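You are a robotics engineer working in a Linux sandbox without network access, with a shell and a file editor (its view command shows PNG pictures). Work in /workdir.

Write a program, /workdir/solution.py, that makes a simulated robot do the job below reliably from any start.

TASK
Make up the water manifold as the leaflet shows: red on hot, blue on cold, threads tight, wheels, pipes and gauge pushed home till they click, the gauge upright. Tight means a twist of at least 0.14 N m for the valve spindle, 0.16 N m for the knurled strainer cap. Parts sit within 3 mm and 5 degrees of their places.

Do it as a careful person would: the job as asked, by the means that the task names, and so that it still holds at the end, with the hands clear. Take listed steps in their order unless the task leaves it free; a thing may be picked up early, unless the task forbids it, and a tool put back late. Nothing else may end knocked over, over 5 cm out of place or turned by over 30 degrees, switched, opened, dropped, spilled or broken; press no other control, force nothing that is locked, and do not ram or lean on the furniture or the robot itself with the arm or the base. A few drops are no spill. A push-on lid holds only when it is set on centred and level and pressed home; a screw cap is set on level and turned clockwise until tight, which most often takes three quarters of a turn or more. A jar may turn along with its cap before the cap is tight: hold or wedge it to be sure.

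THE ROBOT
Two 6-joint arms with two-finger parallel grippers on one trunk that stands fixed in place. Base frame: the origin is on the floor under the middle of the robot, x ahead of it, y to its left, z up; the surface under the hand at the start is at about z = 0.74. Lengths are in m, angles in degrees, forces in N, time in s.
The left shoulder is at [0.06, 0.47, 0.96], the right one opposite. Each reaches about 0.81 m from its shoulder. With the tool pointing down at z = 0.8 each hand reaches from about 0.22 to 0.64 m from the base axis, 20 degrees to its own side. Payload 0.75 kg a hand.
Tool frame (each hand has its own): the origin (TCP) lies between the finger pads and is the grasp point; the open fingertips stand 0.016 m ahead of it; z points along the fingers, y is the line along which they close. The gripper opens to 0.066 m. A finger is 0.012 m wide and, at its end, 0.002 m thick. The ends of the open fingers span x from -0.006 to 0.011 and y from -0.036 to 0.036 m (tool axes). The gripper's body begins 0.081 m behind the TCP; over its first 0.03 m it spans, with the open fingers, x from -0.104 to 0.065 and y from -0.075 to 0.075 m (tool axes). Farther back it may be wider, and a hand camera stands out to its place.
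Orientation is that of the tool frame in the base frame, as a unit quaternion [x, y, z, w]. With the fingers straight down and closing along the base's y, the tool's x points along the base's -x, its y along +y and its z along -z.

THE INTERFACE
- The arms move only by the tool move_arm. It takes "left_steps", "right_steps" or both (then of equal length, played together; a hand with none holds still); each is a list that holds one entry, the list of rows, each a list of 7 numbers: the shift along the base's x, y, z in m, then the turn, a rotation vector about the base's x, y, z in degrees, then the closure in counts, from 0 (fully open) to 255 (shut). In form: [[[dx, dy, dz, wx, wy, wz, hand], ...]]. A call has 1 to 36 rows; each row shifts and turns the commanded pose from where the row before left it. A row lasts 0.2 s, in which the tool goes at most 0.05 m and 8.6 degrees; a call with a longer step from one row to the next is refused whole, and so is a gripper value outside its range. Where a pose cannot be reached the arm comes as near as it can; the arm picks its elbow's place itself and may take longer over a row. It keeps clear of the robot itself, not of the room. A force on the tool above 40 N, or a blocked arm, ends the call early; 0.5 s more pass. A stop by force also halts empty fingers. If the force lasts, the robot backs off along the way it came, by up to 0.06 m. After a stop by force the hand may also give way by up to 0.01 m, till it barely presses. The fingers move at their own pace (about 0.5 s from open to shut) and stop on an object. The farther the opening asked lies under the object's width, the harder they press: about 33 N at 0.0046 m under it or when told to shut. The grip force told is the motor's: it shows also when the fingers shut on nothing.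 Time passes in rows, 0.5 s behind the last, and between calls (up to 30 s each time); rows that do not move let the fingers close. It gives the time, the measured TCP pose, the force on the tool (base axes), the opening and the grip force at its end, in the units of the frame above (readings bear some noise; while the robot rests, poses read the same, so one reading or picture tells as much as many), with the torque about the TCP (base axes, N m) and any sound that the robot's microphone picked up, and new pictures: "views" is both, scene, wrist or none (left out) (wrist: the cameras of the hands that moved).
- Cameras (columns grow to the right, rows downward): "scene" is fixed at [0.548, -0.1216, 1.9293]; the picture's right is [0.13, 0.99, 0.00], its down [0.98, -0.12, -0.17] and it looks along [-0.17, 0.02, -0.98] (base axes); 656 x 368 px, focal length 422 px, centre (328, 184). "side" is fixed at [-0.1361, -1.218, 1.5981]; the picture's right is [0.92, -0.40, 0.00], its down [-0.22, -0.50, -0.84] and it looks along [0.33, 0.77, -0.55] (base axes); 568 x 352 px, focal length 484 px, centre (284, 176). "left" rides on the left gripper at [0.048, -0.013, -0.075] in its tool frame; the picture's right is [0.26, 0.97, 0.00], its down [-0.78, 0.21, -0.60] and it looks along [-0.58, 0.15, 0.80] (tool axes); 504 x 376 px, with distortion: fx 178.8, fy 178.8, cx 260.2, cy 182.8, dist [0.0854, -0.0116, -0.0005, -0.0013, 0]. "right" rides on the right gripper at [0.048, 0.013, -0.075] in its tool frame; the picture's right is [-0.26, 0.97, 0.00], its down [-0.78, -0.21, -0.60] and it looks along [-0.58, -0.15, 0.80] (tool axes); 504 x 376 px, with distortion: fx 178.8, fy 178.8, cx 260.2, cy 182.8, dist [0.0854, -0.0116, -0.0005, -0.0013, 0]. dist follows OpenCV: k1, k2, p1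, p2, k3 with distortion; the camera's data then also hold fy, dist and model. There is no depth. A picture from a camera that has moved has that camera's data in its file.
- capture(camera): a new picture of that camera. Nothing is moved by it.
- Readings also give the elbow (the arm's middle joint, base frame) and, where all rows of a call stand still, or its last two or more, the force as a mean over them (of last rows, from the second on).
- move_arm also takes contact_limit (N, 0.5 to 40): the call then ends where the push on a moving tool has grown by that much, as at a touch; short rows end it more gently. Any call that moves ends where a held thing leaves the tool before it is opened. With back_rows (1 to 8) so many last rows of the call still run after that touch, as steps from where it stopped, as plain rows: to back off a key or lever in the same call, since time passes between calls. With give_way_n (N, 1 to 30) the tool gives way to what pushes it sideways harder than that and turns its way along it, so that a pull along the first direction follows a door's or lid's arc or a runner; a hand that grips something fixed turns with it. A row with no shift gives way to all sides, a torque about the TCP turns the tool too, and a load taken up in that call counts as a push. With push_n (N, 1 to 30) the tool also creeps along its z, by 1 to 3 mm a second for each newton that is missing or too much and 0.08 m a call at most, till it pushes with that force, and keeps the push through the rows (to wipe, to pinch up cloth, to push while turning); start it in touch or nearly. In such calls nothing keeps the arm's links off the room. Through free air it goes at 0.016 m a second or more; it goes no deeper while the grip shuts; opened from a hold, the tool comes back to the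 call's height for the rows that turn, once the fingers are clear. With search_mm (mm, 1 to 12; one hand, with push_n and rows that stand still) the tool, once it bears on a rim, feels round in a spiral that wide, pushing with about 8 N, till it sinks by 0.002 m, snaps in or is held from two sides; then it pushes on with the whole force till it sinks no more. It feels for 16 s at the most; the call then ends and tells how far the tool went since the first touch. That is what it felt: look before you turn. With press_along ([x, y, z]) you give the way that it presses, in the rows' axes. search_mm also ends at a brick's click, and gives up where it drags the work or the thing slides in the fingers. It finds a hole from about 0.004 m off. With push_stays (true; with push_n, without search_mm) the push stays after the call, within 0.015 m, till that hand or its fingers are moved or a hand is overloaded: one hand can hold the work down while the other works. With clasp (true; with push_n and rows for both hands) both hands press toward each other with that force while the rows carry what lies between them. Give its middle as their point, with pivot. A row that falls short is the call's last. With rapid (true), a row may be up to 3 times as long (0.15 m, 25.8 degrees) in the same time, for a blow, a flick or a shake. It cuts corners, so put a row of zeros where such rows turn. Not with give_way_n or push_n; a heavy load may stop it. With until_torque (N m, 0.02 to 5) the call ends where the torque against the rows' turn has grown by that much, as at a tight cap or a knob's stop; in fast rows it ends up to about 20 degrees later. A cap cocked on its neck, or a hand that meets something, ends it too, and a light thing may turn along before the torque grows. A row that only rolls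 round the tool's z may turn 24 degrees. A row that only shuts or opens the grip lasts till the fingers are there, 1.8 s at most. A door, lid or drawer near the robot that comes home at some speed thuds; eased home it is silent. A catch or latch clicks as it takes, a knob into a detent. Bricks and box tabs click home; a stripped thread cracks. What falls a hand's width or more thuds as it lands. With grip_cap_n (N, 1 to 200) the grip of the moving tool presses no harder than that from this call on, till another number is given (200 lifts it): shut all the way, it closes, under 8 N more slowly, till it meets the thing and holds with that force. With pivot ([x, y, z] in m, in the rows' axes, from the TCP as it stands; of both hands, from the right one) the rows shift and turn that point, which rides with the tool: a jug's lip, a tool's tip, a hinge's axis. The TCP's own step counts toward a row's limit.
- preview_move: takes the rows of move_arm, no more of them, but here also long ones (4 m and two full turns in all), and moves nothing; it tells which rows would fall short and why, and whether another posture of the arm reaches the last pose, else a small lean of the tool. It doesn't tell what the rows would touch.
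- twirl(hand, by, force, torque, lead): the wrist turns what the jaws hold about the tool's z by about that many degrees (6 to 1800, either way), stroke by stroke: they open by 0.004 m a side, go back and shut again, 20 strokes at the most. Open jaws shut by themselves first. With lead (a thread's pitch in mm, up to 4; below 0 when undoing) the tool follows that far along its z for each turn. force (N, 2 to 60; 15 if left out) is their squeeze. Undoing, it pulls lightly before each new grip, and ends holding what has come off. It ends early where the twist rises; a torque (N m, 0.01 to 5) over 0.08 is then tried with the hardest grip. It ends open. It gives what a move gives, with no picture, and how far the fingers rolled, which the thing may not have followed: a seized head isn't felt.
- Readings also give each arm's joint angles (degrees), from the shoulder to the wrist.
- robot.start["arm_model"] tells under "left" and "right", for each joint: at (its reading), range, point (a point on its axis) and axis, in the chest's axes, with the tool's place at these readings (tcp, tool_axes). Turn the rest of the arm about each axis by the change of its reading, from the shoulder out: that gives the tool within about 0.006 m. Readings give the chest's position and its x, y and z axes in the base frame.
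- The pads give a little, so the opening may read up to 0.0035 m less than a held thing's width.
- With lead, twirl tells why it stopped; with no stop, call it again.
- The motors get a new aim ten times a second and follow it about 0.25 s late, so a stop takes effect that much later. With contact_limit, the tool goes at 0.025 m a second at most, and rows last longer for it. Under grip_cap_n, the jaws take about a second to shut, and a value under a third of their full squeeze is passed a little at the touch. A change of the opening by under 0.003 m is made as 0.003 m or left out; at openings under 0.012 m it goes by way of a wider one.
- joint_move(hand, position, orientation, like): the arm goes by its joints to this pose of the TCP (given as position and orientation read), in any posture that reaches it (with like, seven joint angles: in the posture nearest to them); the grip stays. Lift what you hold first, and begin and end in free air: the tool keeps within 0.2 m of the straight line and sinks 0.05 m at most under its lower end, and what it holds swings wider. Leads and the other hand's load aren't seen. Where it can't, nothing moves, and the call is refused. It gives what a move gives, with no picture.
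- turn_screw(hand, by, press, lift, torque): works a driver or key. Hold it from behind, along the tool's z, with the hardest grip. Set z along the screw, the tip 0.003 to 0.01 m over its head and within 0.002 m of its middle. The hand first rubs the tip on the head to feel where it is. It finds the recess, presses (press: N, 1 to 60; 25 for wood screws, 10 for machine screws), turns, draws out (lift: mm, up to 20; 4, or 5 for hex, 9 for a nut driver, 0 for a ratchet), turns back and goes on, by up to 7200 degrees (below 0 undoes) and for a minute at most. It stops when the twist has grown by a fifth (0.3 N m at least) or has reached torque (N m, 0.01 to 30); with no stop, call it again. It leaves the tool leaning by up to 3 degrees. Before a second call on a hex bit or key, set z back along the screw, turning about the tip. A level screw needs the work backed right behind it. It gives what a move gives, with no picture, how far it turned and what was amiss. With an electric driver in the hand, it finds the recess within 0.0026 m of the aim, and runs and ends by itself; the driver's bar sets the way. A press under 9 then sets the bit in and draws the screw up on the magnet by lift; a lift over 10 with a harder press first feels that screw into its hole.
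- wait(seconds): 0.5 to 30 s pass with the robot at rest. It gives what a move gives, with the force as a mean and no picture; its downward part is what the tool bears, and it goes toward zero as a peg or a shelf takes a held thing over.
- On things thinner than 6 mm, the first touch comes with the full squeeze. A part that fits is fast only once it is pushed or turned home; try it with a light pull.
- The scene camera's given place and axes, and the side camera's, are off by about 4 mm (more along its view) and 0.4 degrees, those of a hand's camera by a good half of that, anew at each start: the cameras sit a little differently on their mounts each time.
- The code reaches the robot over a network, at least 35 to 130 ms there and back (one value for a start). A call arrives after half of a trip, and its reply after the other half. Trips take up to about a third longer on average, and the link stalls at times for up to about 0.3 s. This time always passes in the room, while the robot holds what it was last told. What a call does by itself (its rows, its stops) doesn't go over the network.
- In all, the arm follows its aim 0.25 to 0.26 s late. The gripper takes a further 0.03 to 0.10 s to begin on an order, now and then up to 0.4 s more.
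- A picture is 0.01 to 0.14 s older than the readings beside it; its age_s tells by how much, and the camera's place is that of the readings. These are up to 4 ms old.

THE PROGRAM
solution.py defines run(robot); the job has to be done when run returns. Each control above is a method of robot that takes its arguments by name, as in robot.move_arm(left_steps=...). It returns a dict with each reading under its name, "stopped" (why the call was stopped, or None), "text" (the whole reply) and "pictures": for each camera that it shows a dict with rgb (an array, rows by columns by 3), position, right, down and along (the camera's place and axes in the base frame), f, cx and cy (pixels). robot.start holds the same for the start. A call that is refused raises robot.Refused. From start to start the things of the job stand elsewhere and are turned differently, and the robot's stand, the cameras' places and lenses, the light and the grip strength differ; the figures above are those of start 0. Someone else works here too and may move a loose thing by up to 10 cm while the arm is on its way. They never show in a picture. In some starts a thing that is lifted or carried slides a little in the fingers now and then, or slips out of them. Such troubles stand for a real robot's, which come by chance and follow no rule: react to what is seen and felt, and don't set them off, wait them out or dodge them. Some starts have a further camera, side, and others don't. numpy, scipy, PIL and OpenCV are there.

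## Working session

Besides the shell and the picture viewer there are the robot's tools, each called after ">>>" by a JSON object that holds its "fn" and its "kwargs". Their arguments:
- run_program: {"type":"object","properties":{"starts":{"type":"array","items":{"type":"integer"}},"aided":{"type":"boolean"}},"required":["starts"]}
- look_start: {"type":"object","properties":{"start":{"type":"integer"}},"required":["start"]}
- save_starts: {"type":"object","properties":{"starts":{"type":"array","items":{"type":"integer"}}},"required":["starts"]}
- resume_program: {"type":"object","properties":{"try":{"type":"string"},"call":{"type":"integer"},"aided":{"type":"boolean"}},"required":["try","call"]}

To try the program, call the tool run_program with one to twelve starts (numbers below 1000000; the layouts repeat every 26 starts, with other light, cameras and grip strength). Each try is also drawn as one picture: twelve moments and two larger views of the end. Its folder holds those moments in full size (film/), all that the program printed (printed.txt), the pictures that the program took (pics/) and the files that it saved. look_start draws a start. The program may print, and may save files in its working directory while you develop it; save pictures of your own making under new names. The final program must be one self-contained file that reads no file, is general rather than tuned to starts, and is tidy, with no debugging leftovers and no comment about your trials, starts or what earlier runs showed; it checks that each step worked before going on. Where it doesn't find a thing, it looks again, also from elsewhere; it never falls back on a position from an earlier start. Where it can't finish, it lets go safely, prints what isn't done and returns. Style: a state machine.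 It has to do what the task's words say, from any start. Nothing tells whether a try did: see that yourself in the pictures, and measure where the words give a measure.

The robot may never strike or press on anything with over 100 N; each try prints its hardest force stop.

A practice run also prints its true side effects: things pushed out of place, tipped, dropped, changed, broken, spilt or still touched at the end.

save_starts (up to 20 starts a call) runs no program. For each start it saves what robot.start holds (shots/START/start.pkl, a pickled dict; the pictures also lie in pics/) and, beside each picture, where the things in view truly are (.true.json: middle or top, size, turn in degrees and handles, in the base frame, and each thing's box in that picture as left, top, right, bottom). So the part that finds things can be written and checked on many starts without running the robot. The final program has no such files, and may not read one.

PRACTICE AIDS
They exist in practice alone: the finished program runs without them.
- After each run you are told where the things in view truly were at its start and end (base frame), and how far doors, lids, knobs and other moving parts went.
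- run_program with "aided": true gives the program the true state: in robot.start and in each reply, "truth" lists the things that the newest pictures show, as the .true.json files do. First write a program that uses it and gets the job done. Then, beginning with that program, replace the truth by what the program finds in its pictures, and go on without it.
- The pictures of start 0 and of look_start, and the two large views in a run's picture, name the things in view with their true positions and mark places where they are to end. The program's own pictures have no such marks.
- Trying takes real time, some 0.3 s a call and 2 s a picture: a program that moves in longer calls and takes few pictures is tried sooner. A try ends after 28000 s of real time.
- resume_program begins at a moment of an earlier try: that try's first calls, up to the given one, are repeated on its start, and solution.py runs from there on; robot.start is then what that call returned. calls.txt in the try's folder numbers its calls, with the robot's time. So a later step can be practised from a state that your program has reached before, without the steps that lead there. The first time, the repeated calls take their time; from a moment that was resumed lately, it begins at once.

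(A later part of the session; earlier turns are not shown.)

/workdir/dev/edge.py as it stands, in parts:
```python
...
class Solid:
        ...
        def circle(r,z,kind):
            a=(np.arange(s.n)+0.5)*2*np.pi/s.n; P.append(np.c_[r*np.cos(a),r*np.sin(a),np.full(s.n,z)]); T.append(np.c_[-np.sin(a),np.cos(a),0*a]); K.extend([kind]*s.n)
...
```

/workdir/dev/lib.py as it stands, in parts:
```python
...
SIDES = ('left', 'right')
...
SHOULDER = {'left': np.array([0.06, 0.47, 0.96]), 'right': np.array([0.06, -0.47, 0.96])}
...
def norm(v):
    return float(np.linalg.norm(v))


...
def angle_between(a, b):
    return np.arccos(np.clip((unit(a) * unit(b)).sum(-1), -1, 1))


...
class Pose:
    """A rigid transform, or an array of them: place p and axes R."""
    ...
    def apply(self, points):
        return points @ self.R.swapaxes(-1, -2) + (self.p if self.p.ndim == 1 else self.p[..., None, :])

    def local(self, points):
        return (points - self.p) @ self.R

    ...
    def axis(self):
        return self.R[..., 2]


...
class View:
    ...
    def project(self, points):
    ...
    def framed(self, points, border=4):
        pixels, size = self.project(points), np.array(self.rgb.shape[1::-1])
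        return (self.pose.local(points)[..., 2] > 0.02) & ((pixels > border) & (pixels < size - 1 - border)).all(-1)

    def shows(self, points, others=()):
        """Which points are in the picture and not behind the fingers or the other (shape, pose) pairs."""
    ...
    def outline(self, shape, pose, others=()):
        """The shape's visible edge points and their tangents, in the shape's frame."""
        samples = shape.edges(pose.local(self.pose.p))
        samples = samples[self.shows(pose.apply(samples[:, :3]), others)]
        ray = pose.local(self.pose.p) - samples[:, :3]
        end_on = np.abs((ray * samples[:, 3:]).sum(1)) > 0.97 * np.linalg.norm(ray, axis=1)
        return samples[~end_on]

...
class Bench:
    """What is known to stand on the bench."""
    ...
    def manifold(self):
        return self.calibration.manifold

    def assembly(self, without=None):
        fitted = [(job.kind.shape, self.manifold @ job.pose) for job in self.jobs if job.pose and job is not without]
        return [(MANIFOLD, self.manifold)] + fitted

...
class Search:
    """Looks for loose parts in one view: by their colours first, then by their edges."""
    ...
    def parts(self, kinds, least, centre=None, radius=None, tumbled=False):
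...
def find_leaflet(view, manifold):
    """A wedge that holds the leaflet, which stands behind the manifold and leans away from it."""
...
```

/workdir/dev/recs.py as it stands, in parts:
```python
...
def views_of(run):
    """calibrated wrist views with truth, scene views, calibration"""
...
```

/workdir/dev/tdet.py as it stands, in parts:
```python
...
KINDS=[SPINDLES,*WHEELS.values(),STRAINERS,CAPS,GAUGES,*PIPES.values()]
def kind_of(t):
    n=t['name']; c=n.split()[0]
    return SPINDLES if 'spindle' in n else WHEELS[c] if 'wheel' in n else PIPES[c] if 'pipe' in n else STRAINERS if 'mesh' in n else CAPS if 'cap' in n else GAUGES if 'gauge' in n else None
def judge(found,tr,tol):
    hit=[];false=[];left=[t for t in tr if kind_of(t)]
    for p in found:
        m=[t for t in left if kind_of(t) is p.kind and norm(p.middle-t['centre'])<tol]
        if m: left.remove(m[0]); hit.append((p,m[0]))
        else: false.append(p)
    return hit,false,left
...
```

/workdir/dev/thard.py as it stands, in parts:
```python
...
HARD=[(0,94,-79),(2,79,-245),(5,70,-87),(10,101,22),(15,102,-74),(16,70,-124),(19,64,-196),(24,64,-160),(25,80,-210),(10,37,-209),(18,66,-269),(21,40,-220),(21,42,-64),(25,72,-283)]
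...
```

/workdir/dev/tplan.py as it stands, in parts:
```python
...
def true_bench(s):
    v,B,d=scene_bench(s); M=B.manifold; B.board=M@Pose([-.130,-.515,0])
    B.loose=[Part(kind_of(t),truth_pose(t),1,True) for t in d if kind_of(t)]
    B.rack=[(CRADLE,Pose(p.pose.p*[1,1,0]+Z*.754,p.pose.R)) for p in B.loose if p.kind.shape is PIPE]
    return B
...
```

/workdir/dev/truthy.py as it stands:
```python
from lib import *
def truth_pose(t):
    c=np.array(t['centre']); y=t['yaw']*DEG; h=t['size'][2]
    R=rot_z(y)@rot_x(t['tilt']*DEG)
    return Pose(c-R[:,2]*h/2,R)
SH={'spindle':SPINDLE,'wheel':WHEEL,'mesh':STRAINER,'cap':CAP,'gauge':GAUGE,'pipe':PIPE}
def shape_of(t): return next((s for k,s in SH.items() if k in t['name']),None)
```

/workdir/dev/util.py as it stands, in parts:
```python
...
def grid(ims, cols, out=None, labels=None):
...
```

View /workdir/v/a.png

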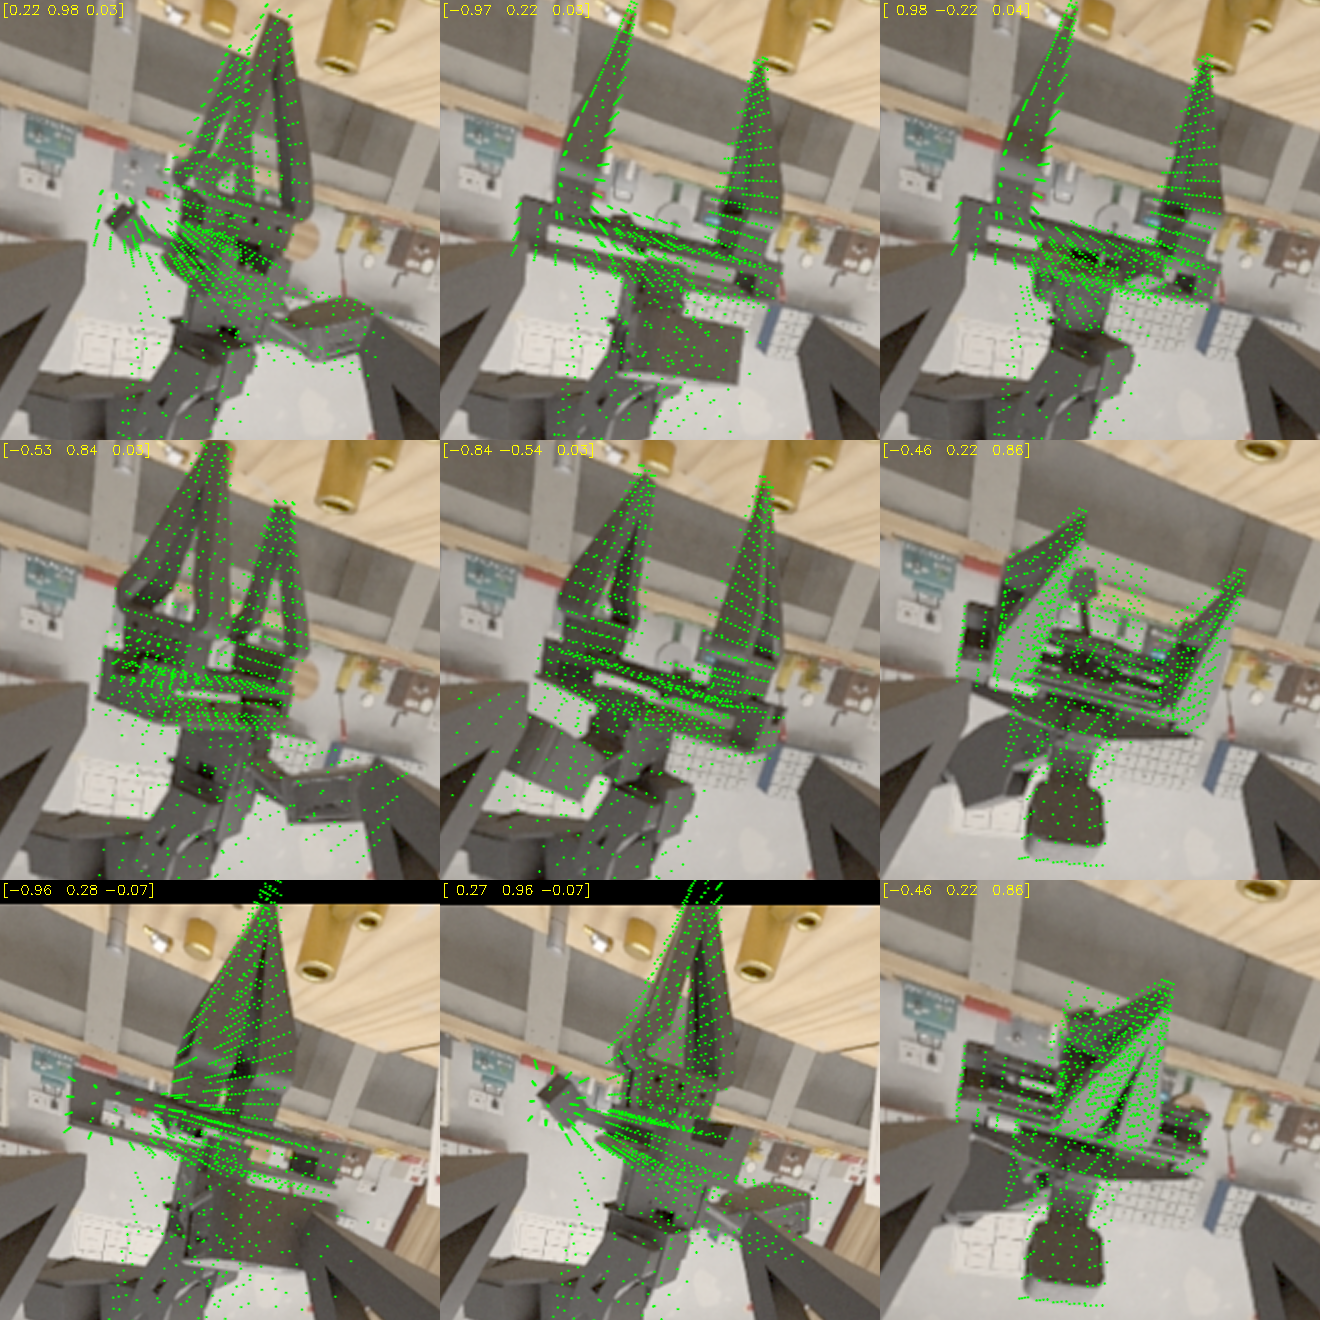

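```bash
cd /workdir/dev; export OMP_NUM_THREADS=1 OPENBLAS_NUM_THREADS=1; python thard.py; python - <<'E'
from tplan import *
from thard import HARD
for s,x,y in HARD:
    B=true_bench(s); p=min(B.loose,key=lambda p:norm(B.manifold.local(p.middle)[:2]*1000-[x,y]))
    print(s,p.kind.name,(p.middle*1000).round(),'M',(B.manifold.p*1000).round(),'dist',[round(norm((p.middle-SHOULDER[k])[:2])*1000) for k in SIDES],'axis',p.pose.axis.round(2),'leaf', B.leaflet and (B.leaflet[0][1].local(p.middle)*1000).round(), B.leaflet and round(B.leaflet[0][0].solids[0].z1*1000))
E
```

```text
0 wheel 94 -79 -1.0 r [66. 44.  0.  0.] tilt 0 q3 42 q5 37 [ 15.  54. -89.] [  13. -128.   77.]
0 wheel 94 -79 -0.4 r [ 58.  38.   0. -10.] tilt -6 q3 38 q5 39 [ 65.  23. -88.] [  24. -167.   52.]
2 gauge 79 -245 -1.2 r [42. 29.  0.  0.] tilt 0 q3 30 q5 52 [ 65. -23. -88.] [  18. -331.   93.]
2 gauge 79 -245 4.6 r [ 38.  29. 180.  30.] tilt -14 q3 35 q5 49 [-23. -50. -44.] [  25. -215.   86.]
5 gauge 70 -87 1.3 l [-30.  29. 180.   0.] tilt 0 q3 30 q5 52 [-17.  45. -28.] [  16. -109.   62.]
5 gauge 70 -87 10.3 l [-42.  29. 180. -30.] tilt 14 q3 30 q5 52 [-18. -64. -81.] [35.  5. 93.]
10 wheel 101 22 3.0 l [-58.  56.   0.   0.] tilt 0 q3 47 q5 29 [ -2. -75. -81.] [-2. 45. 69.]
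10 wheel 101 22 3.1 l [-58.  53.   0. -10.] tilt -8 q3 45 q5 30 [ 8. 25. 16.] [120.  36.   4.]
15 wheel 102 -74 -1.0 l [-66.  44.   0.   0.] tilt 0 q3 40 q5 39 [  7. -75. -81.] [  6. -44.  78.]
15 wheel 102 -74 -1.0 l [-70.  53.   0. -20.] tilt -16 q3 45 q5 37 [ 65. -23. -96.] [22. 19. 38.]
16 wheel 70 -124 -11.1 l [-66.  32.   0.   0.] tilt 0 q3 38 q5 48 [ 65. -23. -72.] [ 10. -46.  51.]
16 wheel 70 -124 -1.0 l [-58.  29. 180. -30.] tilt 14 q3 40 q5 -47 [-115.  -23. -100.] [-43. -16.  56.]
19 gauge 64 -196 2.0 l [-2. 23.  0.  0.] tilt 0 q3 28 q5 66 [ 30.  52. -51.] [  17. -143.   84.]
19 gauge 64 -196 4.8 l [-46.  20.   0. -30.] tilt -10 q3 35 q5 60 [ 23. -31. -36.] [  24. -210.   80.]
24 wheel 64 -160 -29.8 r [ 50.  35. 180.   0.] tilt 0 q3 40 q5 39 [ -88.   23. -100.] [  -6. -280.   53.]
24 wheel 64 -160 -8.7 r [ 58.  38. 180.  30.] tilt -18 q3 41 q5 39 [-20. -42. -36.] [   9. -158.   52.]
25 gauge 80 -210 0.5 r [ 10.  41. 180.   0.] tilt 0 q3 34 q5 43 [-25. -33. -58.] [   9. -190.   72.]
25 gauge 80 -210 4.5 r [ 34.  35. 180.  30.] tilt -17 q3 33 q5 43 [-26. -32. -51.] [  21. -199.   83.]
0 blue wheel [608. -23. 751.] M [514.  56. 740.] dist [737, 707] axis [0. 0. 1.] leaf [-77. 317.  11.] 481
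2 gauge [643. -90. 762.] M [564. 155. 740.] dist [808, 696] axis [0. 0. 1.] leaf [-77. 208.  22.] 535
5 gauge [634.  68. 762.] M [564. 155. 740.] dist [701, 787] axis [0. 0. 1.] leaf [-60. 395.  22.] 556
10 red wheel [665.  78. 751.] M [564.  56. 740.] dist [721, 816] axis [0. 0. 1.] leaf [-78. 377.  11.] 527
15 red wheel [616.  31. 751.] M [514. 106. 740.] dist [708, 748] axis [0. 0. 1.] leaf [-48. 245.  11.] 517
16 red wheel [585.  31. 751.] M [514. 155. 740.] dist [684, 726] axis [0. 0. 1.] leaf [-93. 271.  11.] 540
19 gauge [578.  59. 762.] M [514. 256. 740.] dist [661, 740] axis [0. 0. 1.] leaf [-99. 371.  22.] 553
24 red wheel [629. -55. 751.] M [564. 106. 740.] dist [774, 704] axis [0. 0. 1.] leaf [-76. 271.  11.] 534
25 gauge [644. -55. 762.] M [564. 155. 740.] dist [785, 716] axis [0. 0. 1.] leaf [-63. 124.  22.] 521
10 spindle [ 601. -154.  755.] M [564.  56. 740.] dist [826, 627] axis [0.02 1.   0.  ] leaf [-140.  144.   15.] 527
18 spindle [ 630. -113.  752.] M [564. 155. 740.] dist [816, 673] axis [ 0.42 -0.91  0.  ] leaf [-109.  158.   12.] 483
21 spindle [554. -14. 755.] M [514. 205. 740.] dist [692, 672] axis [ 0.99 -0.14  0.  ] leaf [-99. 399.  15.] 521
21 spindle [556. 142. 755.] M [514. 205. 740.] dist [595, 788] axis [ 0.34 -0.94  0.  ] leaf [-88. 555.  15.] 521
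25 spindle [ 636. -128.  752.] M [564. 155. 740.] dist [830, 670] axis [0.87 0.5  0.  ] leaf [-64.  51.  12.] 521
```

```bash
cd /workdir; for f in e7 e8 e9; do echo "## $f"; cat exp/$f.py; done; ls runs; for r in 017 018 019 020 021 022 023 024; do echo "#### $r"; head -c 1800 runs/${r}_start0/printed.txt; done
```

```text
## e7
from lab import *
def run(robot):
    L=resume(robot,'wheel'); a=L.arms['right']; L.park(a); L.note(L.robot.capture(camera='scene')); L.skip=None
    seat=L.seat=Pose(np.array([0,-345,89.2])*MM); k=L.find('mesh',np.zeros(3))
    G,q1,spin,q2=L.plan(a,k,48,0.023,np.arange(0,360,20),[25,35],L.cal.manifold@seat,depth=0.035)
    L.pick(a,k,G,q1,0.023); g,S=L.hover(a,seat,spin,q2); L.goal,L.S=g,S
    for hs in ((2,0,-2),(-5,-8),(-12,-16,-20),(-25,-30),(-33,-36)):
        a.follow([g.shifted(Z*h*MM) for h in hs],gain=0); say(a,'down',g)
    print(L.true('mesh',S.p,'right'))
    a.grip(0.04); print(extra(a.reply)); a.go(a.tool.shifted(Z*.07)); L.load=np.zeros((0,3)); print('released',L.true('mesh',S.p,'right'),extra(a.reply)); L.save('mesh')
    L.things[k]=(L.things[k][0],STRAINER,S.shifted(-Z*.05))
    k=L.find('cap',np.zeros(3)); seat=L.seat=Pose(np.array([0,-345,93])*MM)
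    G,q1,spin,q2=L.plan(a,k,17,0.04,np.arange(0,360,20),[20,30],L.cal.manifold@seat,depth=0.002)
    L.pick(a,k,G,q1,0.04); g,S=L.hover(a,seat,spin,q2); L.goal,L.S=g,S; L.save('chov')
    a.follow([g.shifted(Z*h*MM) for h in (2,0,-2)]); say(a,'down',g)
    for F in (3,3,6):
        z=(a.tool.p-g.p)[2]; press(a,[g.shifted(Z*(z-1*MM))]*2,-Z*F,L.held.p); say(a,f'F{F}',g); print(L.true('cap',S.p,'right'))
    L.aligned(a,seat,0)
    a.follow([a.tool]); a.grip(0.058); a.go(a.tool.shifted(Z*.05)); L.load=np.zeros((0,3)); print('released',L.true('cap',S.p,'right')); L.save('cap')
## e8
from lab import *
def run(robot):
    L=resume(robot,'cap'); L.robot.n=255; a=L.arms['right']; S=L.S; z=0.848
    L.things[L.skip]=('cap',CAP,S)
    for k,cap in enumerate((10,10,10,10,10,10,10,15,20,200)):
        P=np.r_[S.p[:2],z+0.003]
        if k==0: tools,q=stroke_plan(L,a,P,0.04,None,180,[0]); z0=z
        tools=tools.shifted(Z*(z-z0)); z0=z
        L.transit(a,inverse(a.side,tools[0].shifted(Z*.03),q)); a.go(tools[0].shifted(Z*.005)); a.go(tools[0]); a.grip(0,grip_cap_n=cap); out=[a.opening*1000]
        for j in (0,6,12):
            press(a,[tools[i] for i in range(j+1,j+7)],-Z*2); out+=[(round(a.torque@a.tool.axis,2),a.reply['right_grasp_force'],*extra(a.reply))]
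            if k>6: break
        a.grip(0.056); a.go(a.tool.shifted(Z*.03)); t=L.true('cap',S.p,'right'); z=t[0][2]; print(cap,*[str(o).replace('np.float64','') for o in out],t)
        if k==6: L.save('captight')
## e9
from lab import *
from PIL import Image
def run(robot):
    L=resume(robot,'captight'); a=L.arms['right']; L.park(a); L.note(L.robot.capture(camera='scene')); L.skip=None
    for y in (-0.25,-0.12):
        L.transit(a,inverse('right',Pose([.645,y,.86],tool_axes(10*DEG,42*DEG)),np.zeros(6))); Image.fromarray(L.look(a).rgb).save(f'leaf{y}.png')
    seat=L.seat=Pose(np.array([0,-277,78])*MM); k=L.find('gauge',np.zeros(3))
    G,q1,spin,q2=L.plan(a,k,36,0.048,np.arange(0,360,15),[20,30,40],L.cal.manifold@seat,spins=np.array([-90.]),depth=0.012)
    L.pick(a,k,G,q1,0.048); g,S=L.hover(a,seat,spin,q2); L.goal,L.S=g,S; L.save('ghov')
    a.follow([g.shifted(Z*h*MM) for h in (2,0,-2)]); say(a,'down',g)
    for F in (1,1,4,8,12,16):
        z=(a.tool.p-g.p)[2]; press(a,[g.shifted(Z*(z-1*MM))]*2,-Z*F,L.held.p); say(a,f'F{F}',g); print(L.true('gauge',S.p,'right'))
    z=(a.tool.p-g.p)[2]; T=g.shifted(Z*z).turned(rot_z(-12*DEG),S.p); a.go(T); say(a,'turned',T); print(L.true('gauge',S.p,'right'))
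    a.follow([a.tool]); a.grip(0.064); a.go(a.tool.shifted(Z*.05)); L.load=np.zeros((0,3)); print('released',L.true('gauge',S.p,'right')); L.park(a); L.save('gauge')
    a=L.arms['left']; L.note(L.robot.capture(camera='scene')); seat=L.seat=Pose(np.array([OUTLET_X,0,45])*MM,TOWARD_ROBOT); k=L.find('red pipe',np.array([.4,.187,.75]))
    G,q1,spin,q2=L.plan(a,k,92,0.021,[90,270],[60,70,80,90],L.cal.manifold@seat,depth=0.025)
    L.pick(a,k,G,q1,0.021); g,S=L.hover(a,seat,spin,q2); L.goal,L.S=g,S; L.save('phov'); n=S.axis
    a.follow([g.shifted(n*h*MM) for h in (2,0,-2)]); say(a,'in',g)
    for F in (1,1,4,8,12,16,20):
        z=(a.tool.p-g.p)@n; press(a,[g.shifted(n*(z-2*MM))]*2,-n*F,L.held.p); say(a,f'F{F}',g)
    a.follow([a.tool]); a.grip(0.04); a.go(a.tool.shifted(Z*.05)); L.load=np.zeros((0,3)); print('released',L.true('pipe',S.p,'left')); L.save('pipe')
003_start13
004_start0
005_start0
006_start0
007_start0
007_start1
007_start2
008_start0
009_start0
011_start0
012_start10
012_start21
012_start4
012_start6
013_start0
014_start0
015_start0
016_start0
017_start0
018_start0
019_start0
020_start0
021_start0
022_start0
023_start0
024_start0
025_start0
#### 017
down p [-0.4  0.5 -2.2] [-0.1  0.  -0. ] F [-5.1 -8.5  3.7] Tz 0.17 op 26.4 []
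F3 p [-0.7 -0.2 -2.7] [-0.1  0.1 -0. ] F [ 5.6  7.2 -2.8] Tz -0.24 op 26.4 []
F6 p [-0.7 -0.5 -4.3] [ 0.2  0.5 -0.1] F [ 1.   2.8 -3.5] Tz -0.10 op 26.4 []
F10 p [-0.8 -0.4 -5.3] [ 0.5  0.8 -0.2] F [ 2.5 -2.6  0.5] Tz 0.06 op 26.4 []
 inhand 0.79 152 [ 0.5 -0.6 -0.3] [0.6 1.8 0.8]
 mani 0.73 380 [ 0.1 -0.2  0.1] part in seat [-0.4 -0.6 -5.6] tilt 2.8
([0.515, -0.155, 0.835], 77.0, 0)
saved in0 at call 66
turn30 p [-0.2 -0.3 -1.6] [0.3 0.2 0.4] F [-5.5 -9.5 10.4] Tz 0.31 op 26.4 []
([0.515, -0.155, 0.834], 48.0, 0)
Traceback (most recent call last):
  File "solution.py", line 11, in run
    press(a,[g0.turned(rot_z(-(k*30+d)*DEG),S.p) for d in (6,12,18,24,30)],-Z*6,L.held.p); say(a,f'turn{k*30+30}',g0.turned(rot_z(-(k*30+30)*DEG),S.p)); print(L.true('spindle',S.p,'right'))
    ~~~~~^^^^^^^^^^^^^^^^^^^^^^^^^^^^^^^^^^^^^^^^^^^^^^^^^^^^^^^^^^^^^^^^^^^^^^^^^^^^^^^^
  File "/workdir/dev/lab.py", line 116, in press
    qs=a.joints_along(path); cs=a.commands_along(qs)
  File "/workdir/dev/lib.py", line 292, in joints_along
    raise Trouble(f'a pose is out of the reach of the {self.side} arm')
lib.Trouble: a pose is out of the reach of the right arm
#### 018
released ([0.515, -0.155, 0.834], 77.0, 0)
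stroke [  0.   0. 197.] 0.3 [  35.2   47.5   57.5    0.    75.  -161.8]
grip p [-0.   0.4 -0.2] [0.1 0.  0. ] F [-8.4 -5.3  1.3] Tz -0.03 op 23.1 []
 turn p [-0.2 -0.5 -0.5] [-0.3 -0.2  0.5] F [-4.1 -2.4  4.6] Tz 0.04 op 23.1 []
 turn p [-0.8 -0.6 -0.8] [-0.2  0.2  0.1] F [-9.  -6.2  3.7] Tz 0.04 op 23.1 []
([0.515, -0.155, 0.833], -43.0, 0)
stroke [  0.   0. 197.] 0.3 [  35.2   47.6   57.6    0.    74.9 -161.8]
grip p [-0.2  0.3  0. ] [-0.3 -0.2  0. ] F [-12.5  -7.5  -0. ] Tz 0.02 op 23.1 []
 turn p [-0.1 -0.2 -0.6] [-0.1 -0.   0.2] F [-15.6 -11.8   4.3] Tz 0.05 op 23.1 []
 turn p [-0.6 -0.3 -0.9] [-0.3  0.2  0.2] F [-17.4 -11.8   4.6] Tz 0.02 op 23.4 []
([0.515, -0.155, 0.833], -163.0, 0)
stroke [   0.    0. -163.] 0.3 [  35.2   47.6   57.6    0.    74.9 -161.8]
grip p [-0.7  0.5 -0.7] [-0.   0.   0.5] F [15.2  9.9 -0.9] Tz 0.02 op 23.1 []
 turn p [-0.5 -0.  -1.2] [ 0.  -0.1  0.3] F [-6.7 -4.6  2.6] Tz 0.02 op 23.1 []
 turn p [-0.7 -0.1 -1.5] [-0.1  0.2  0.3] F [-16.7 -11.3   2.4] Tz 0.02 op 23.1 []
([0.515, -0.155, 0.832], 77.0, 0)
stroke [  0.   0. 377.] 0.4 [35.  48.8 55.3 -0.  75.8 18. ]
grip p [2.  1.  5.9] [ 0.3 -0.2  0.3] F [ 5.5  3.9 -2.5] Tz -0.03 op 23.1 []
 turn p [ 1.4 -1.6  5.2] [-0.  -0.6  0.5] F [12.   8.9  2.9] Tz 0.09 op 23.1 []
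 turn p [-1.1 -2.4  4.7] [-0.2  0.1  0.5] F [8.8 3.5 3.1] Tz 0.08 op 23.1 []
([0.515, -0.155, 0.831], -43.0, 0)
stroke [ 0.  0. 17.] 0.6 [35.  48.9 55.4 -0.  75.7 18. ]
grip p [-0.   0.5  0.5] [-0.1 -0.1  0.1] F [ 2.4  1.2 -0.7] Tz 0.02 op 23.1 []
 turn p [-0.1 -0.1  0.4] [-0.1  0.   0.2] F [ 0.  -0.8 -9. ] Tz 0.01 op 23.1 []
 turn p [-0.9 -0.4  0.2] [-0.2  0.2  0.3] F [15.   7.8 -0.6] Tz 0.02 op 23.4 []
([0.515, -0.155, 0.831], -163.0, 0)
stroke [ 0.  0. 17.] 0.6 [35.  48.9 55.4 -0. #### 019
stroke [  0.   0. 379.] 1.1 [35.  49.1 55.6 -0.  75.4 16. ]
grip p [ 0.1  0.4 -1.3] [-0.3  0.   0.2] F [-8.  -5.2  2.1] Tz 0.02 op 23.1 []
2 lag 1.2 Tz 0.28 op 23.1 19.5 None []
4 lag 1.0 Tz 0.25 op 23.1 19.9 ([0.515, -0.155, 0.828], 77.0, 0) []
6 lag 1.9 Tz 0.42 op 23.4 19.4 None []
8 lag 1.9 Tz 0.51 op 23.7 22.0 ([0.515, -0.155, 0.828], 77.0, 0) []
10 lag 1.6 Tz 0.39 op 24.3 19.8 None []
13 lag 1.7 Tz 0.43 op 24.9 21.8 ([0.515, -0.155, 0.828], 77.0, 0) []
16 lag 1.3 Tz 0.41 op 25.2 20.9 None []
20 lag 1.4 Tz 0.38 op 25.8 22.1 ([0.515, -0.155, 0.828], 77.0, 0) []
25 lag 1.2 Tz 0.33 op 26.4 20.7 None []
30 lag 1.2 Tz 0.28 op 26.4 21.6 ([0.515, -0.155, 0.828], 77.0, 0) []
35 lag 0.9 Tz 0.24 op 26.4 32.9 None []
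40 lag 0.9 Tz 0.16 op 26.1 32.3 None []
45 lag 0.2 Tz 0.04 op 25.8 30.5 None []
50 lag -0.1 Tz 0.01 op 25.2 28.4 ([0.515, -0.155, 0.828], 77.0, 0) []
60 lag -0.2 Tz -0.02 op 23.1 29.5 None []
70 lag 2.7 Tz 0.68 op 23.7 31.3 ([0.515, -0.155, 0.828], 77.0, 0) []
#### 020
plan [ 0. 30.  0.] spin 0.0 1.0 0.1 [ 56.1  40.8  80.1 -21.9  33.3  39.8] [ 42.2  28.9  84.1 -27.2  47.1  57.2]
 seen 0.87 [-4.8  2.3  0.6]
 seen 0.85 [-0.6 -0.8  0.1]
 miss [-0.9  0.2  0.4]
 open 0.0363 32.9
 inhand 0.87 101 [0.6 0.7 1.3] [-0.1 -1.  -0.7]
 inhand 0.9 100 [ 0.2 -0.8 -0.1] [ 0.2  0.4 -0.1]
 mani 0.76 449 [ 0.9 -1.4  0.3] part in seat [-0.8  0.9 28. ] tilt 0.2
 inhand 0.86 101 [-0.1  0.8 -0.4] [-0.2 -0.4 -0.1]
 mani 0.8 439 [ 0.2  0.3 -0. ] part in seat [ 1.7 -1.7 11.8] tilt 0.5
 inhand 0.92 101 [-0.1  0.3  0.6] [ 0.7 -0.2  0.6]
 mani 0.82 490 [ 0.   0.3 -0.1] part in seat [-0.7  0.8  3.3] tilt 1.0
saved whov at call 175
down p [-0.5  0.  -2.4] [-0.3 -0.1  0. ] F [-1.3 -0.7  3.4] Tz -0.10 op 36.3 []
F4 p [-1.4 -0.  -9.5] [-0.1  0.7 -0. ] F [1.1 1.8 4.2] Tz -0.08 op 36.3 []
([0.515, -0.155, 0.851], 0.0, 1)
F8 p [ -0.2   0.1 -10.4] [ 0.   0.1 -0.3] F [-0.8  0.2 17.9] Tz -0.12 op 36.3 []
([0.515, -0.155, 0.85], -1.0, 1)
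F12 p [ -0.7  -0.2 -11.6] [-0.   0.1 -0.1] F [-8.1 -5.3 20.5] Tz -0.10 op 36.3 ['heard: snap']
([0.515, -0.155, 0.849], -1.0, 1)
F16 p [ -0.5  -0.3 -11.8] [ 0.   0.1 -0.1] F [-7.8 -4.4 27.5] Tz -0.15 op 36.3 []
([0.515, -0.155, 0.849], -1.0, 0)
F20 p [ -0.5  -0.3 -11.7] [ 0.   0.2 -0.1] F [-13.6  -9.6  28.7] Tz 0.11 op 36.3 []
([0.515, -0.155, 0.849], -1.0, 0)
F24 p [ -0.3  -0.4 -12. ] [ 0.1  0.2 -0.2] F [-9.8 -6.7 36.7] Tz 0.04 op 36.3 []
([0.515, -0.155, 0.849], -1.0, 0)
 inhand 0.84 99 [0.  0.5 0.1] [-0.2  0.  -0.2]
 mani 0.78 510 [ 1.   0.  -0.5] part in seat [ -1.3   0.4 -11.4] tilt 0.2
released ([0.515, -0.155, 0.849], -1.0, 0)
saved wheel at call 194
#### 021
  refused joint_move it found no way there; nothing moved
plan [ 0. 25.  0.] spin 90.0 0.1 0.7 [ 10.7  -4.1 137.7 -33.6  49.7 108.5] [ 12.2  25.7  85.3  26.8  66.1 -88.5]
 seen 0.69 [2.2 0.6 0.5]
 seen 0.69 [-0.1 -0.5  0.1]
 miss [-0.1 -0.1  0.3]
 open 0.0216 32.7
 inhand 0.71 110 [-0.  -0.6  1.1] [-0.5 -0.1  0. ]
 inhand 0.77 109 [ 0.7 -0.5  0.1] [ 0.6 -0.3 -0. ]
 mani 0.62 381 [0.1 0.4 0. ] part in seat [-0.7 -2.6 28. ] tilt 0.4
 inhand 0.81 108 [-0.4  0.1 -0.4] [-0.1  0.2  0. ]
 mani 0.61 386 [0.2 0.6 0.1] part in seat [ 0.2 -1.6 10. ] tilt 0.3
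 inhand 0.79 108 [ 0.3 -0.4  0.2] [ 0.1  0.  -0. ]
 mani 0.64 389 [0.4 0.3 0.1] part in seat [ 0.9 -0.7  3.3] tilt 0.3
down p [ 0.6  0.7 -2.1] [ 0.1 -0.2  0. ] F [-0.1  0.4  3.7] Tz 0.14 op 21.0 []
down p [-0.1  1.1 -8. ] [ 0.2 -0.2  0.1] F [2.4 1.5 4.5] Tz 0.09 op 21.0 []
down p [ -0.    1.2 -19.1] [ 0.3 -0.2  0.3] F [0.7 1.6 4.8] Tz 0.09 op 21.0 []
down p [ -0.6   1.  -29.2] [ 0.2 -0.3 -0.2] F [2.9 0.1 4.6] Tz 0.14 op 21.0 []
down p [ -0.7   1.1 -35.3] [ 0.2 -0.3 -0.1] F [2.6 0.5 3.9] Tz 0.10 op 21.0 []
([0.514, -0.29, 0.822], 106.0, 2)
[]
released ([0.515, -0.29, 0.817], 107.0, 0) []
saved mesh at call 225
plan [ 0. 20.  0.] spin 0.0 0.1 0.2 [  6.3  22.  105.5 -18.6  64.7 132.2] [ 25.5  20.7  97.7 -12.2  44.   32.7]
 seen 0.72 [1.5 1.9 0.3]
 seen 0.76 [-0.1  0.1  0.4]
 miss [-0.1 -0.6  0.5]
 open 0.0375 32.6
 inhand 0.88 93 [1.5 0.3 1.1] [0.4 0.5 0. ]
 inhand 0.85 97 [-0.3 -0.6  0.2] [-0.2 -0.8 -0. ]
 mani 0.82 286 [ 0.9  0.7 -0.3] part in seat [-1.5 -0.3 28.2] tilt 0.8
 inhand 0.85 94 [0.3 0.2 0.2] [0.  0.2 0. ]
 mani 0.84 291 [ 1.4  0.5 -0.2] part in seat [0.  2.1 9.8] tilt 0.2
 inhand 0.84 96 [-0.7 -0.3  0.5] [ 0.3 -0.  -0. ]
 mani 0.87 254 [1.  0.2 0.3] part in seat [-0.3 -0.   1.9] tilt 0.5
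saved chov at call 243
down #### 022
stroke [ 0.  0. 50.] 0.2 [ 22.1  33.7  79.4   0.   66.9 -27.9]
10 39.6 ((-0.09), 9.9) ((-0.09), 9.3) ((-0.11), 9.5) ([0.515, -0.29, 0.847], -166.0, 0)
10 37.8 ((-0.11), 8.4) ((-0.06), 8.2) ((-0.12), 8.8) ([0.515, -0.29, 0.846], 14.0, 0)
10 37.8 ((-0.06), 10.0) ((-0.05), 9.1) ((-0.01), 8.9) ([0.515, -0.29, 0.846], -165.0, 0)
10 37.8 ((-0.04), 7.7) ((-0.05), 7.7) ((-0.03), 8.1) ([0.515, -0.29, 0.845], 15.0, 0)
10 37.8 ((-0.02), 9.6) ((-0.08), 9.3) ((-0.07), 9.8) ([0.515, -0.29, 0.844], -165.0, 0)
10 37.8 ((-0.06), 9.2) ((-0.03), 8.2) ((-0.23), 8.6) ([0.515, -0.29, 0.843], 16.0, 0)
10 38.1 ((-0.26), 10.3) ((-0.03), 8.0) ((-0.04), 10.0) ([0.515, -0.29, 0.843], 1.0, 0)
saved captight at call 326
15 39.300000000000004 ((-0.4), 17.0) ([0.515, -0.29, 0.843], 1.0, 0)
20 39.300000000000004 ((-0.48), 21.8) ([0.515, -0.29, 0.843], 1.0, 0)
200 39.0 ((-0.63), 32.9) ([0.515, -0.29, 0.843], 1.0, 0)
#### 023
plan [150.  20.   0.] spin -90.0 0.4 0.6 [  57.5   39.8   73.9    6.6   85.3 -162.1] [ 24.6  26.3  87.7  14.9  50.5 -43.6]
 seen 0.81 [-2.4 -1.  -0.9]
 seen 0.76 [-0.5 -0.2  0.3]
 miss [ 0.1 -0.  -1.3]
 open 0.0486 33.0
 inhand 0.63 174 [ 1.6 -0.1  0.4] [ 0.6 -1.5  0. ]
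 inhand 0.72 174 [ 0.6 -0.2  0.2] [0.6 0.1 0. ]
 mani 0.75 337 [-0.2  0.3 -0.8] part in seat [ 0.5 -1.  31.5] tilt 0.5
 inhand 0.73 174 [-0.2  0.2 -0. ] [0.1 0.  0. ]
 mani 0.75 260 [ 0.   0.5 -0.1] part in seat [-0.   0.5 13. ] tilt 0.1
 inhand 0.69 174 [ 0.1 -0.2  0.2] [-0.  0. -0.]
 mani 0.76 256 [0.1 0.2 0.2] part in seat [-0.4  0.6  4.8] tilt 0.1
saved ghov at call 353
down p [ 0.1  0.1 -2. ] [0.2 0.1 0. ] F [2.1 1.  4.4] Tz 0.12 op 48.6 []
F1 p [-0.7 -0.2 -5.2] [-0.2  0.1  0.2] F [ 1.7 -0.2  4.2] Tz 0.08 op 48.6 []
([0.514, -0.222, 0.835], -89.0, 1)
F1 p [-0.4 -0.7 -7.3] [-0.3  0.1 -0.1] F [-1.2  1.8  4. ] Tz 0.09 op 48.6 []
([0.515, -0.223, 0.833], -89.0, 1)
F4 p [ -0.6  -0.6 -11.5] [-0.2  0.1  0.1] F [1.6 3.5 5.4] Tz 0.09 op 48.6 []
([0.514, -0.223, 0.829], -89.0, 1)
F8 p [  0.1  -0.1 -12. ] [-0.  -0.  -0.1] F [-5.4 -1.5 14.3] Tz 0.10 op 48.6 []
([0.515, -0.222, 0.828], -89.0, 1)
F12 p [  0.5  -0.1 -12.3] [-0.  -0.1 -0.3] F [ 2.5  0.4 19. ] Tz 0.07 op 48.6 []
([0.515, -0.222, 0.828], -89.0, 1)
F16 p [  0.3  -0.3 -13.2] [ 0.  -0.1 -0.4] F [ 6.4  3.2 25.7] Tz 0.12 op 48.6 ['heard: snap']
([0.515, -0.222, 0.827], -89.0, 1)
turned p [0.5 0.9 0.1] [-0.7 -0.6  1.5] F [13.1  5.8 -3.4] Tz 0.28 op 48.6 []
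([0.515, -0.222, 0.827], -96.0, 1)
released ([0.515, -0.222, 0.827], -96.0, 0)
saved gauge at call 374
plan [270.  90. 180.] spin 270.0 1.0 0.1 [-49.6  18.5 114.4   0.   47.1 -49.6] [-55.2  41.5  78.9  -0.   59.6 -55.4]
 seen 0.7 [-9.2  1.8  0.2]
 seen 0.61 [-0.   0.2  0.3]
 miss [-0.6  0.6  0.5]
 open 0#### 024
plan [270.  90. 180.] spin 270.0 1.0 0.1 [-49.6  18.5 114.4   0.   47.1 -49.6] [-55.2  41.5  78.9  -0.   59.6 -55.4]
 seen 0.81 [-3.5  1.3 -0.5]
 seen 0.68 [-0.8  1.4  0.2]
 miss [-0.8  0.5  0.4]
 open 0.0195 33.3
held ([0.337, 0.187, 0.792], -91.0, 91) [0.3 0.2 0.8]
 inhand 0.72 110 [ 0.4 -1.6  2.6] [ 0.  -0.8 -1. ]
 inhand 0.66 110 [ 1.5 -0.2 -0.3] [ 0.  -1.7 -0.3]
 mani 0.74 187 [ 0.1 -0.8 -0.1] part in seat [-2.2  2.8 30.1] tilt 1.4
 inhand 0.72 110 [ 0.9  0.2 -0.8] [ 0.  -0.5 -0.1]
 mani 0.72 174 [ 0.2 -0.5  0.3] part in seat [-3.6  2.3 13. ] tilt 0.1
 inhand 0.69 109 [-0.7  0.5  0.5] [-0.   0.3  0.3]
 mani 0.75 173 [ 0.3 -0.4  0.6] part in seat [-0.8  0.8  5.4] tilt 0.6
 inhand 0.69 110 [ 0.3 -0.4 -0. ] [ 0.  -0.1  0.1]
 mani 0.75 175 [ 0.3 -0.4  0.4] part in seat [-1.  -0.8  2.5] tilt 0.1
held ([0.413, 0.054, 0.786], -90.0, 88) [411.2  56.6 784.9]
saved phov at call 397
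in p [2.  0.7 0.7] [-0.   0.2  0. ] F [-10.5  12.1   1.2] Tz 0.07 op 19.5 []
F1 p [5.2 0.6 0.1] [ 0.2 -0.2 -0.2] F [-6.   8.3  2.2] Tz 0.02 op 19.5 []
([0.421, 0.055, 0.787], -90.0, 88)
F1 p [7.8 0.5 0.1] [ 0.  -0.3 -0.1] F [-9.8 12.9  0.9] Tz 0.06 op 19.5 []
([0.423, 0.055, 0.787], -90.0, 88)
F2 p [12.3  0.6  0.8] [-0.1 -0.3 -0.2] F [-11.4  11.   -0.1] Tz 0.00 op 19.5 []
([0.427, 0.055, 0.788], -90.0, 87)
F4 p [16.9  0.3  1.1] [ 0.  -0.3 -0.3] F [-13.2  11.6   1.3] Tz 0.01 op 19.2 []
([0.432, 0.055, 0.788], -89.0, 86)
F8 p [17.5 -0.3  0.8] [ 0.2 -0.2 -0.5] F [-22.   14.    2.4] Tz 0.12 op 19.2 []
([0.433, 0.055, 0.787], -89.0, 87)
F12 p [17.9 -0.5  0.6] [ 0.3 -0.2 -0.5] F [-24.1  11.9   1.7] Tz 0.16 op 19.2 []
([0.433, 0.055, 0.787], -89.0, 87)
F16 p [19.3 -0.1 -1.1] [ 0.4 -0.4 -0.6] F [-27.5  11.3   0.4] Tz 0.12 op 19.2 ['heard: snap']
([0.434, 0.055, 0.786], -89.0, 88)
F20 p [19.4 -0.1 -1.2] [ 
```

```bash
cd /workdir/dev; cat > twrist.py <<'E'
from tdet import *
import sys
H={};F={}
for run in sys.argv[1:]:
    vs,scenes,cal=views_of(run); B=Bench(cal); M=B.manifold; B.board=M@Pose([-.130,-.515,0]); B.leaflet=find_leaflet(scenes[-1],M)
    tr=scenes[-1].truth
    for v in vs[::2]:
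        t0=time.time(); S=Search(v,B); found=S.parts(KINDS,0.15,v.pose.p+v.pose.axis*.1,0.25); hit,false,left=judge(found,tr,0.008)
        d=lambda p:norm(p-v.pose.p)
        vis=lambda t:v.shows(truth_pose(t).apply(kind_of(t).shape.corners),B.assembly()).mean()
        print(run[-3:],v.call,'%.1f'%(time.time()-t0),'hit',*['%.2f%s@%.0f'%(p.score,p.kind.name.split()[-1][:2],d(p.middle)*100)+('FLIP' if angle_between(p.pose.axis,truth_pose(t).axis)>.3 else '') for p,t in hit if p.score<.55 or angle_between(p.pose.axis,truth_pose(t).axis)>.3],'(%d)'%len(hit),'| false',*['%.2f%s@%.0f'%(p.score,p.kind.name.split()[-1][:2],d(p.middle)*100) for p in false if p.score>.3],'| miss',*['%s@%.0f'%(t['name'].split()[-1][:4],d(np.array(t['centre']))*100) for t in left if vis(t)>.8 and d(np.array(t['centre']))<.28],flush=True)
E
export OMP_NUM_THREADS=1 OPENBLAS_NUM_THREADS=1; (python twrist.py 012_start4 012_start6 > /tmp/a.txt 2>&1 &  python twrist.py 012_start10 012_start21 > /tmp/b.txt 2>&1; wait); cat /tmp/a.txt /tmp/b.txt | cut -c1-200
```

```text
rt4 0 0.7 hit 0.46sp@45FLIP (4) | false 0.45st@39 0.36st@37 0.31pi@44 | miss
rt4 5 0.1 hit (0) | false | miss
rt4 9 0.2 hit 0.36sp@25FLIP (2) | false | miss
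rt4 13 0.1 hit (0) | false | miss
rt4 18 0.1 hit (1) | false | miss
rt4 22 0.3 hit 0.52sp@29FLIP (3) | false | miss
rt4 26 0.1 hit (0) | false | miss
rt4 32 0.2 hit 0.50sp@20 0.40sp@27 (2) | false | miss
rt4 36 0.7 hit (5) | false 0.46pi@29 0.33sp@33 0.30ca@30 | miss
rt4 40 0.4 hit 0.55wh@24 (3) | false | miss
rt4 44 0.8 hit 0.35pi@21 (7) | false | miss
rt4 50 0.6 hit 0.35st@20 (2) | false 0.42pi@32 0.41sp@38 | miss
rt4 54 0.6 hit (4) | false 0.39st@18 | miss
rt6 0 0.5 hit 0.46sp@40FLIP 0.44sp@40FLIP (4) | false | miss
rt6 5 0.2 hit (2) | false | miss
rt6 9 0.3 hit 0.54sp@29 (2) | false 0.34pi@28 | miss
rt6 13 0.1 hit 0.49sp@28 (1) | false | miss
rt6 18 0.2 hit (0) | false 0.31pi@39 | miss
rt6 22 0.2 hit 0.53sp@25 (2) | false | miss
rt6 26 0.1 hit (0) | false | miss
rt6 30 0.2 hit (1) | false | miss
rt6 36 0.7 hit 0.45pi@23 (6) | false | miss
rt6 40 0.7 hit (6) | false | miss
rt6 44 0.6 hit (6) | false | miss
rt6 50 0.4 hit 0.39sp@26FLIP (3) | false | miss
rt6 54 0.2 hit (2) | false | miss
t10 0 0.7 hit (1) | false 0.53sp@39 0.42st@30 0.38sp@40 0.32ga@31 0.32st@29 | miss
t10 5 0.3 hit (1) | false | miss
t10 9 0.2 hit (1) | false | miss
t10 14 0.1 hit (0) | false | miss
t10 18 0.2 hit 0.42sp@30FLIP (1) | false 0.48sp@25 | miss spin@25
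t10 22 0.5 hit (0) | false 0.66ga@23 0.31st@19 0.30st@16 | miss
t10 28 0.6 hit (5) | false | miss
t10 32 0.4 hit (2) | false 0.82wh@35 | miss
t10 36 0.7 hit (6) | false | miss
t10 40 0.6 hit (2) | false 0.46pi@29 | miss
t10 46 0.5 hit (0) | false 0.63ca@23 0.56sp@26 0.53sp@37 0.33st@33 0.30st@19 | miss stra@18 spin@26 cap@22
t10 50 0.2 hit (1) | false | miss
t21 0 1.2 hit (0) | false 0.37st@30 0.35ca@35 0.32st@29 | miss
t21 5 0.2 hit 0.46sp@32 (1) | false | miss
t21 9 0.2 hit 0.46sp@23 (1) | false 0.54sp@32 | miss
t21 13 0.1 hit (0) | false | miss
t21 17 0.3 hit (2) | false 0.30sp@25 | miss
t21 22 0.1 hit (0) | false 0.37wh@21 | miss
t21 26 0.1 hit (0) | false | miss
t21 30 0.3 hit (0) | false 0.38st@22 0.35st@17 | miss
t21 36 0.4 hit (2) | false 0.33wh@20 | miss
t21 40 0.7 hit (6) | false 0.33pi@29 | miss
t21 44 0.6 hit (5) | false | miss
t21 50 0.6 hit (2) | false | miss stra@20
t21 54 0.3 hit 0.50sp@25 0.38sp@19FLIP (2) | false | miss
```

```bash
cd /workdir/dev; cat dv.py | head -40; cat > twrist2.py <<'E'
from tdet import *
ims=[]
for run,calls in (('012_start10',(22,46,18,32)),('012_start21',(50,54))):
    vs,scenes,cal=views_of(run); B=Bench(cal); M=B.manifold; B.board=M@Pose([-.130,-.515,0]); B.leaflet=find_leaflet(scenes[-1],M)
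    for v in vs:
        if v.call not in calls: continue
        im=v.rgb.copy()
        for p in Search(v,B).parts(KINDS,0.3,v.pose.p+v.pose.axis*.1,0.25):
            for u in v.project(p.pose.apply(v.outline(p.kind.shape,p.pose)[:,:3])): cv2.circle(im,tuple(np.round(u).astype(int).tolist()),0,(0,255,0),-1)
            cv2.putText(im,'%s%.2f'%(p.kind.name[:3],p.score),tuple((v.project(p.middle)+[10,0]).astype(int).tolist()),0,.4,(255,0,255))
        for t in scenes[-1].truth:
            if kind_of(t) and v.framed(np.array(t['centre'])): cv2.circle(im,tuple(v.project(np.array(t['centre'])).astype(int).tolist()),2,(255,0,0),-1)
        ims.append(im)
grid(ims,3,'/workdir/v/a.png')
E
python twrist2.py
```

```text
from util import grid,loadpic,glob,pickle,Image,json,os,start,truth,ortho
from lib import *
np.set_printoptions(precision=2,suppress=True,linewidth=200)
def overlay(view,items,s=4,box=None,gamma=0.8,others=(),fingers=False):
    im=cv2.resize((255*(view.rgb/255.)**gamma).astype(np.uint8),None,fx=s,fy=s,interpolation=cv2.INTER_CUBIC); allp=[]
    cols=[(0,255,0),(255,0,255),(0,255,255),(255,255,0),(255,0,0)]
    for k,(shape,pose) in enumerate(items):
        P=pose.apply(view.outline(shape,pose,list(others)+[it for it in items if it[1] is not pose])[:,:3]); U=view.project(P); allp.append(U)
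        for u in U: cv2.circle(im,tuple(int(x) for x in np.round(((u+0.5)*s-0.5)*8)),8,cols[k%5],-1,cv2.LINE_AA,3)
    if fingers:
        for sg in (1,-1):
            for u in view.project(view.tool.apply(finger_points(view.opening,sg))):
                if np.abs(u).max()<1000: cv2.circle(im,tuple(int(x) for x in np.round(((u+0.5)*s-0.5)*8)),14,(255,0,0),-1,cv2.LINE_AA,3)
    if isinstance(box,(int,float)):
        c=view.project(items[0][1].apply((items[0][0].low+items[0][0].high)/2)); box=(c[0]-box,c[1]-box,c[0]+box,c[1]+box)
    im=Image.fromarray(im)
    return im.crop([int(b*s) for b in box]) if box else im
NOM={'right':(np.array([47.26,12.16,-75.84])*MM,),'left':(np.array([48.62,-12.76,-74.72])*MM,)}
```

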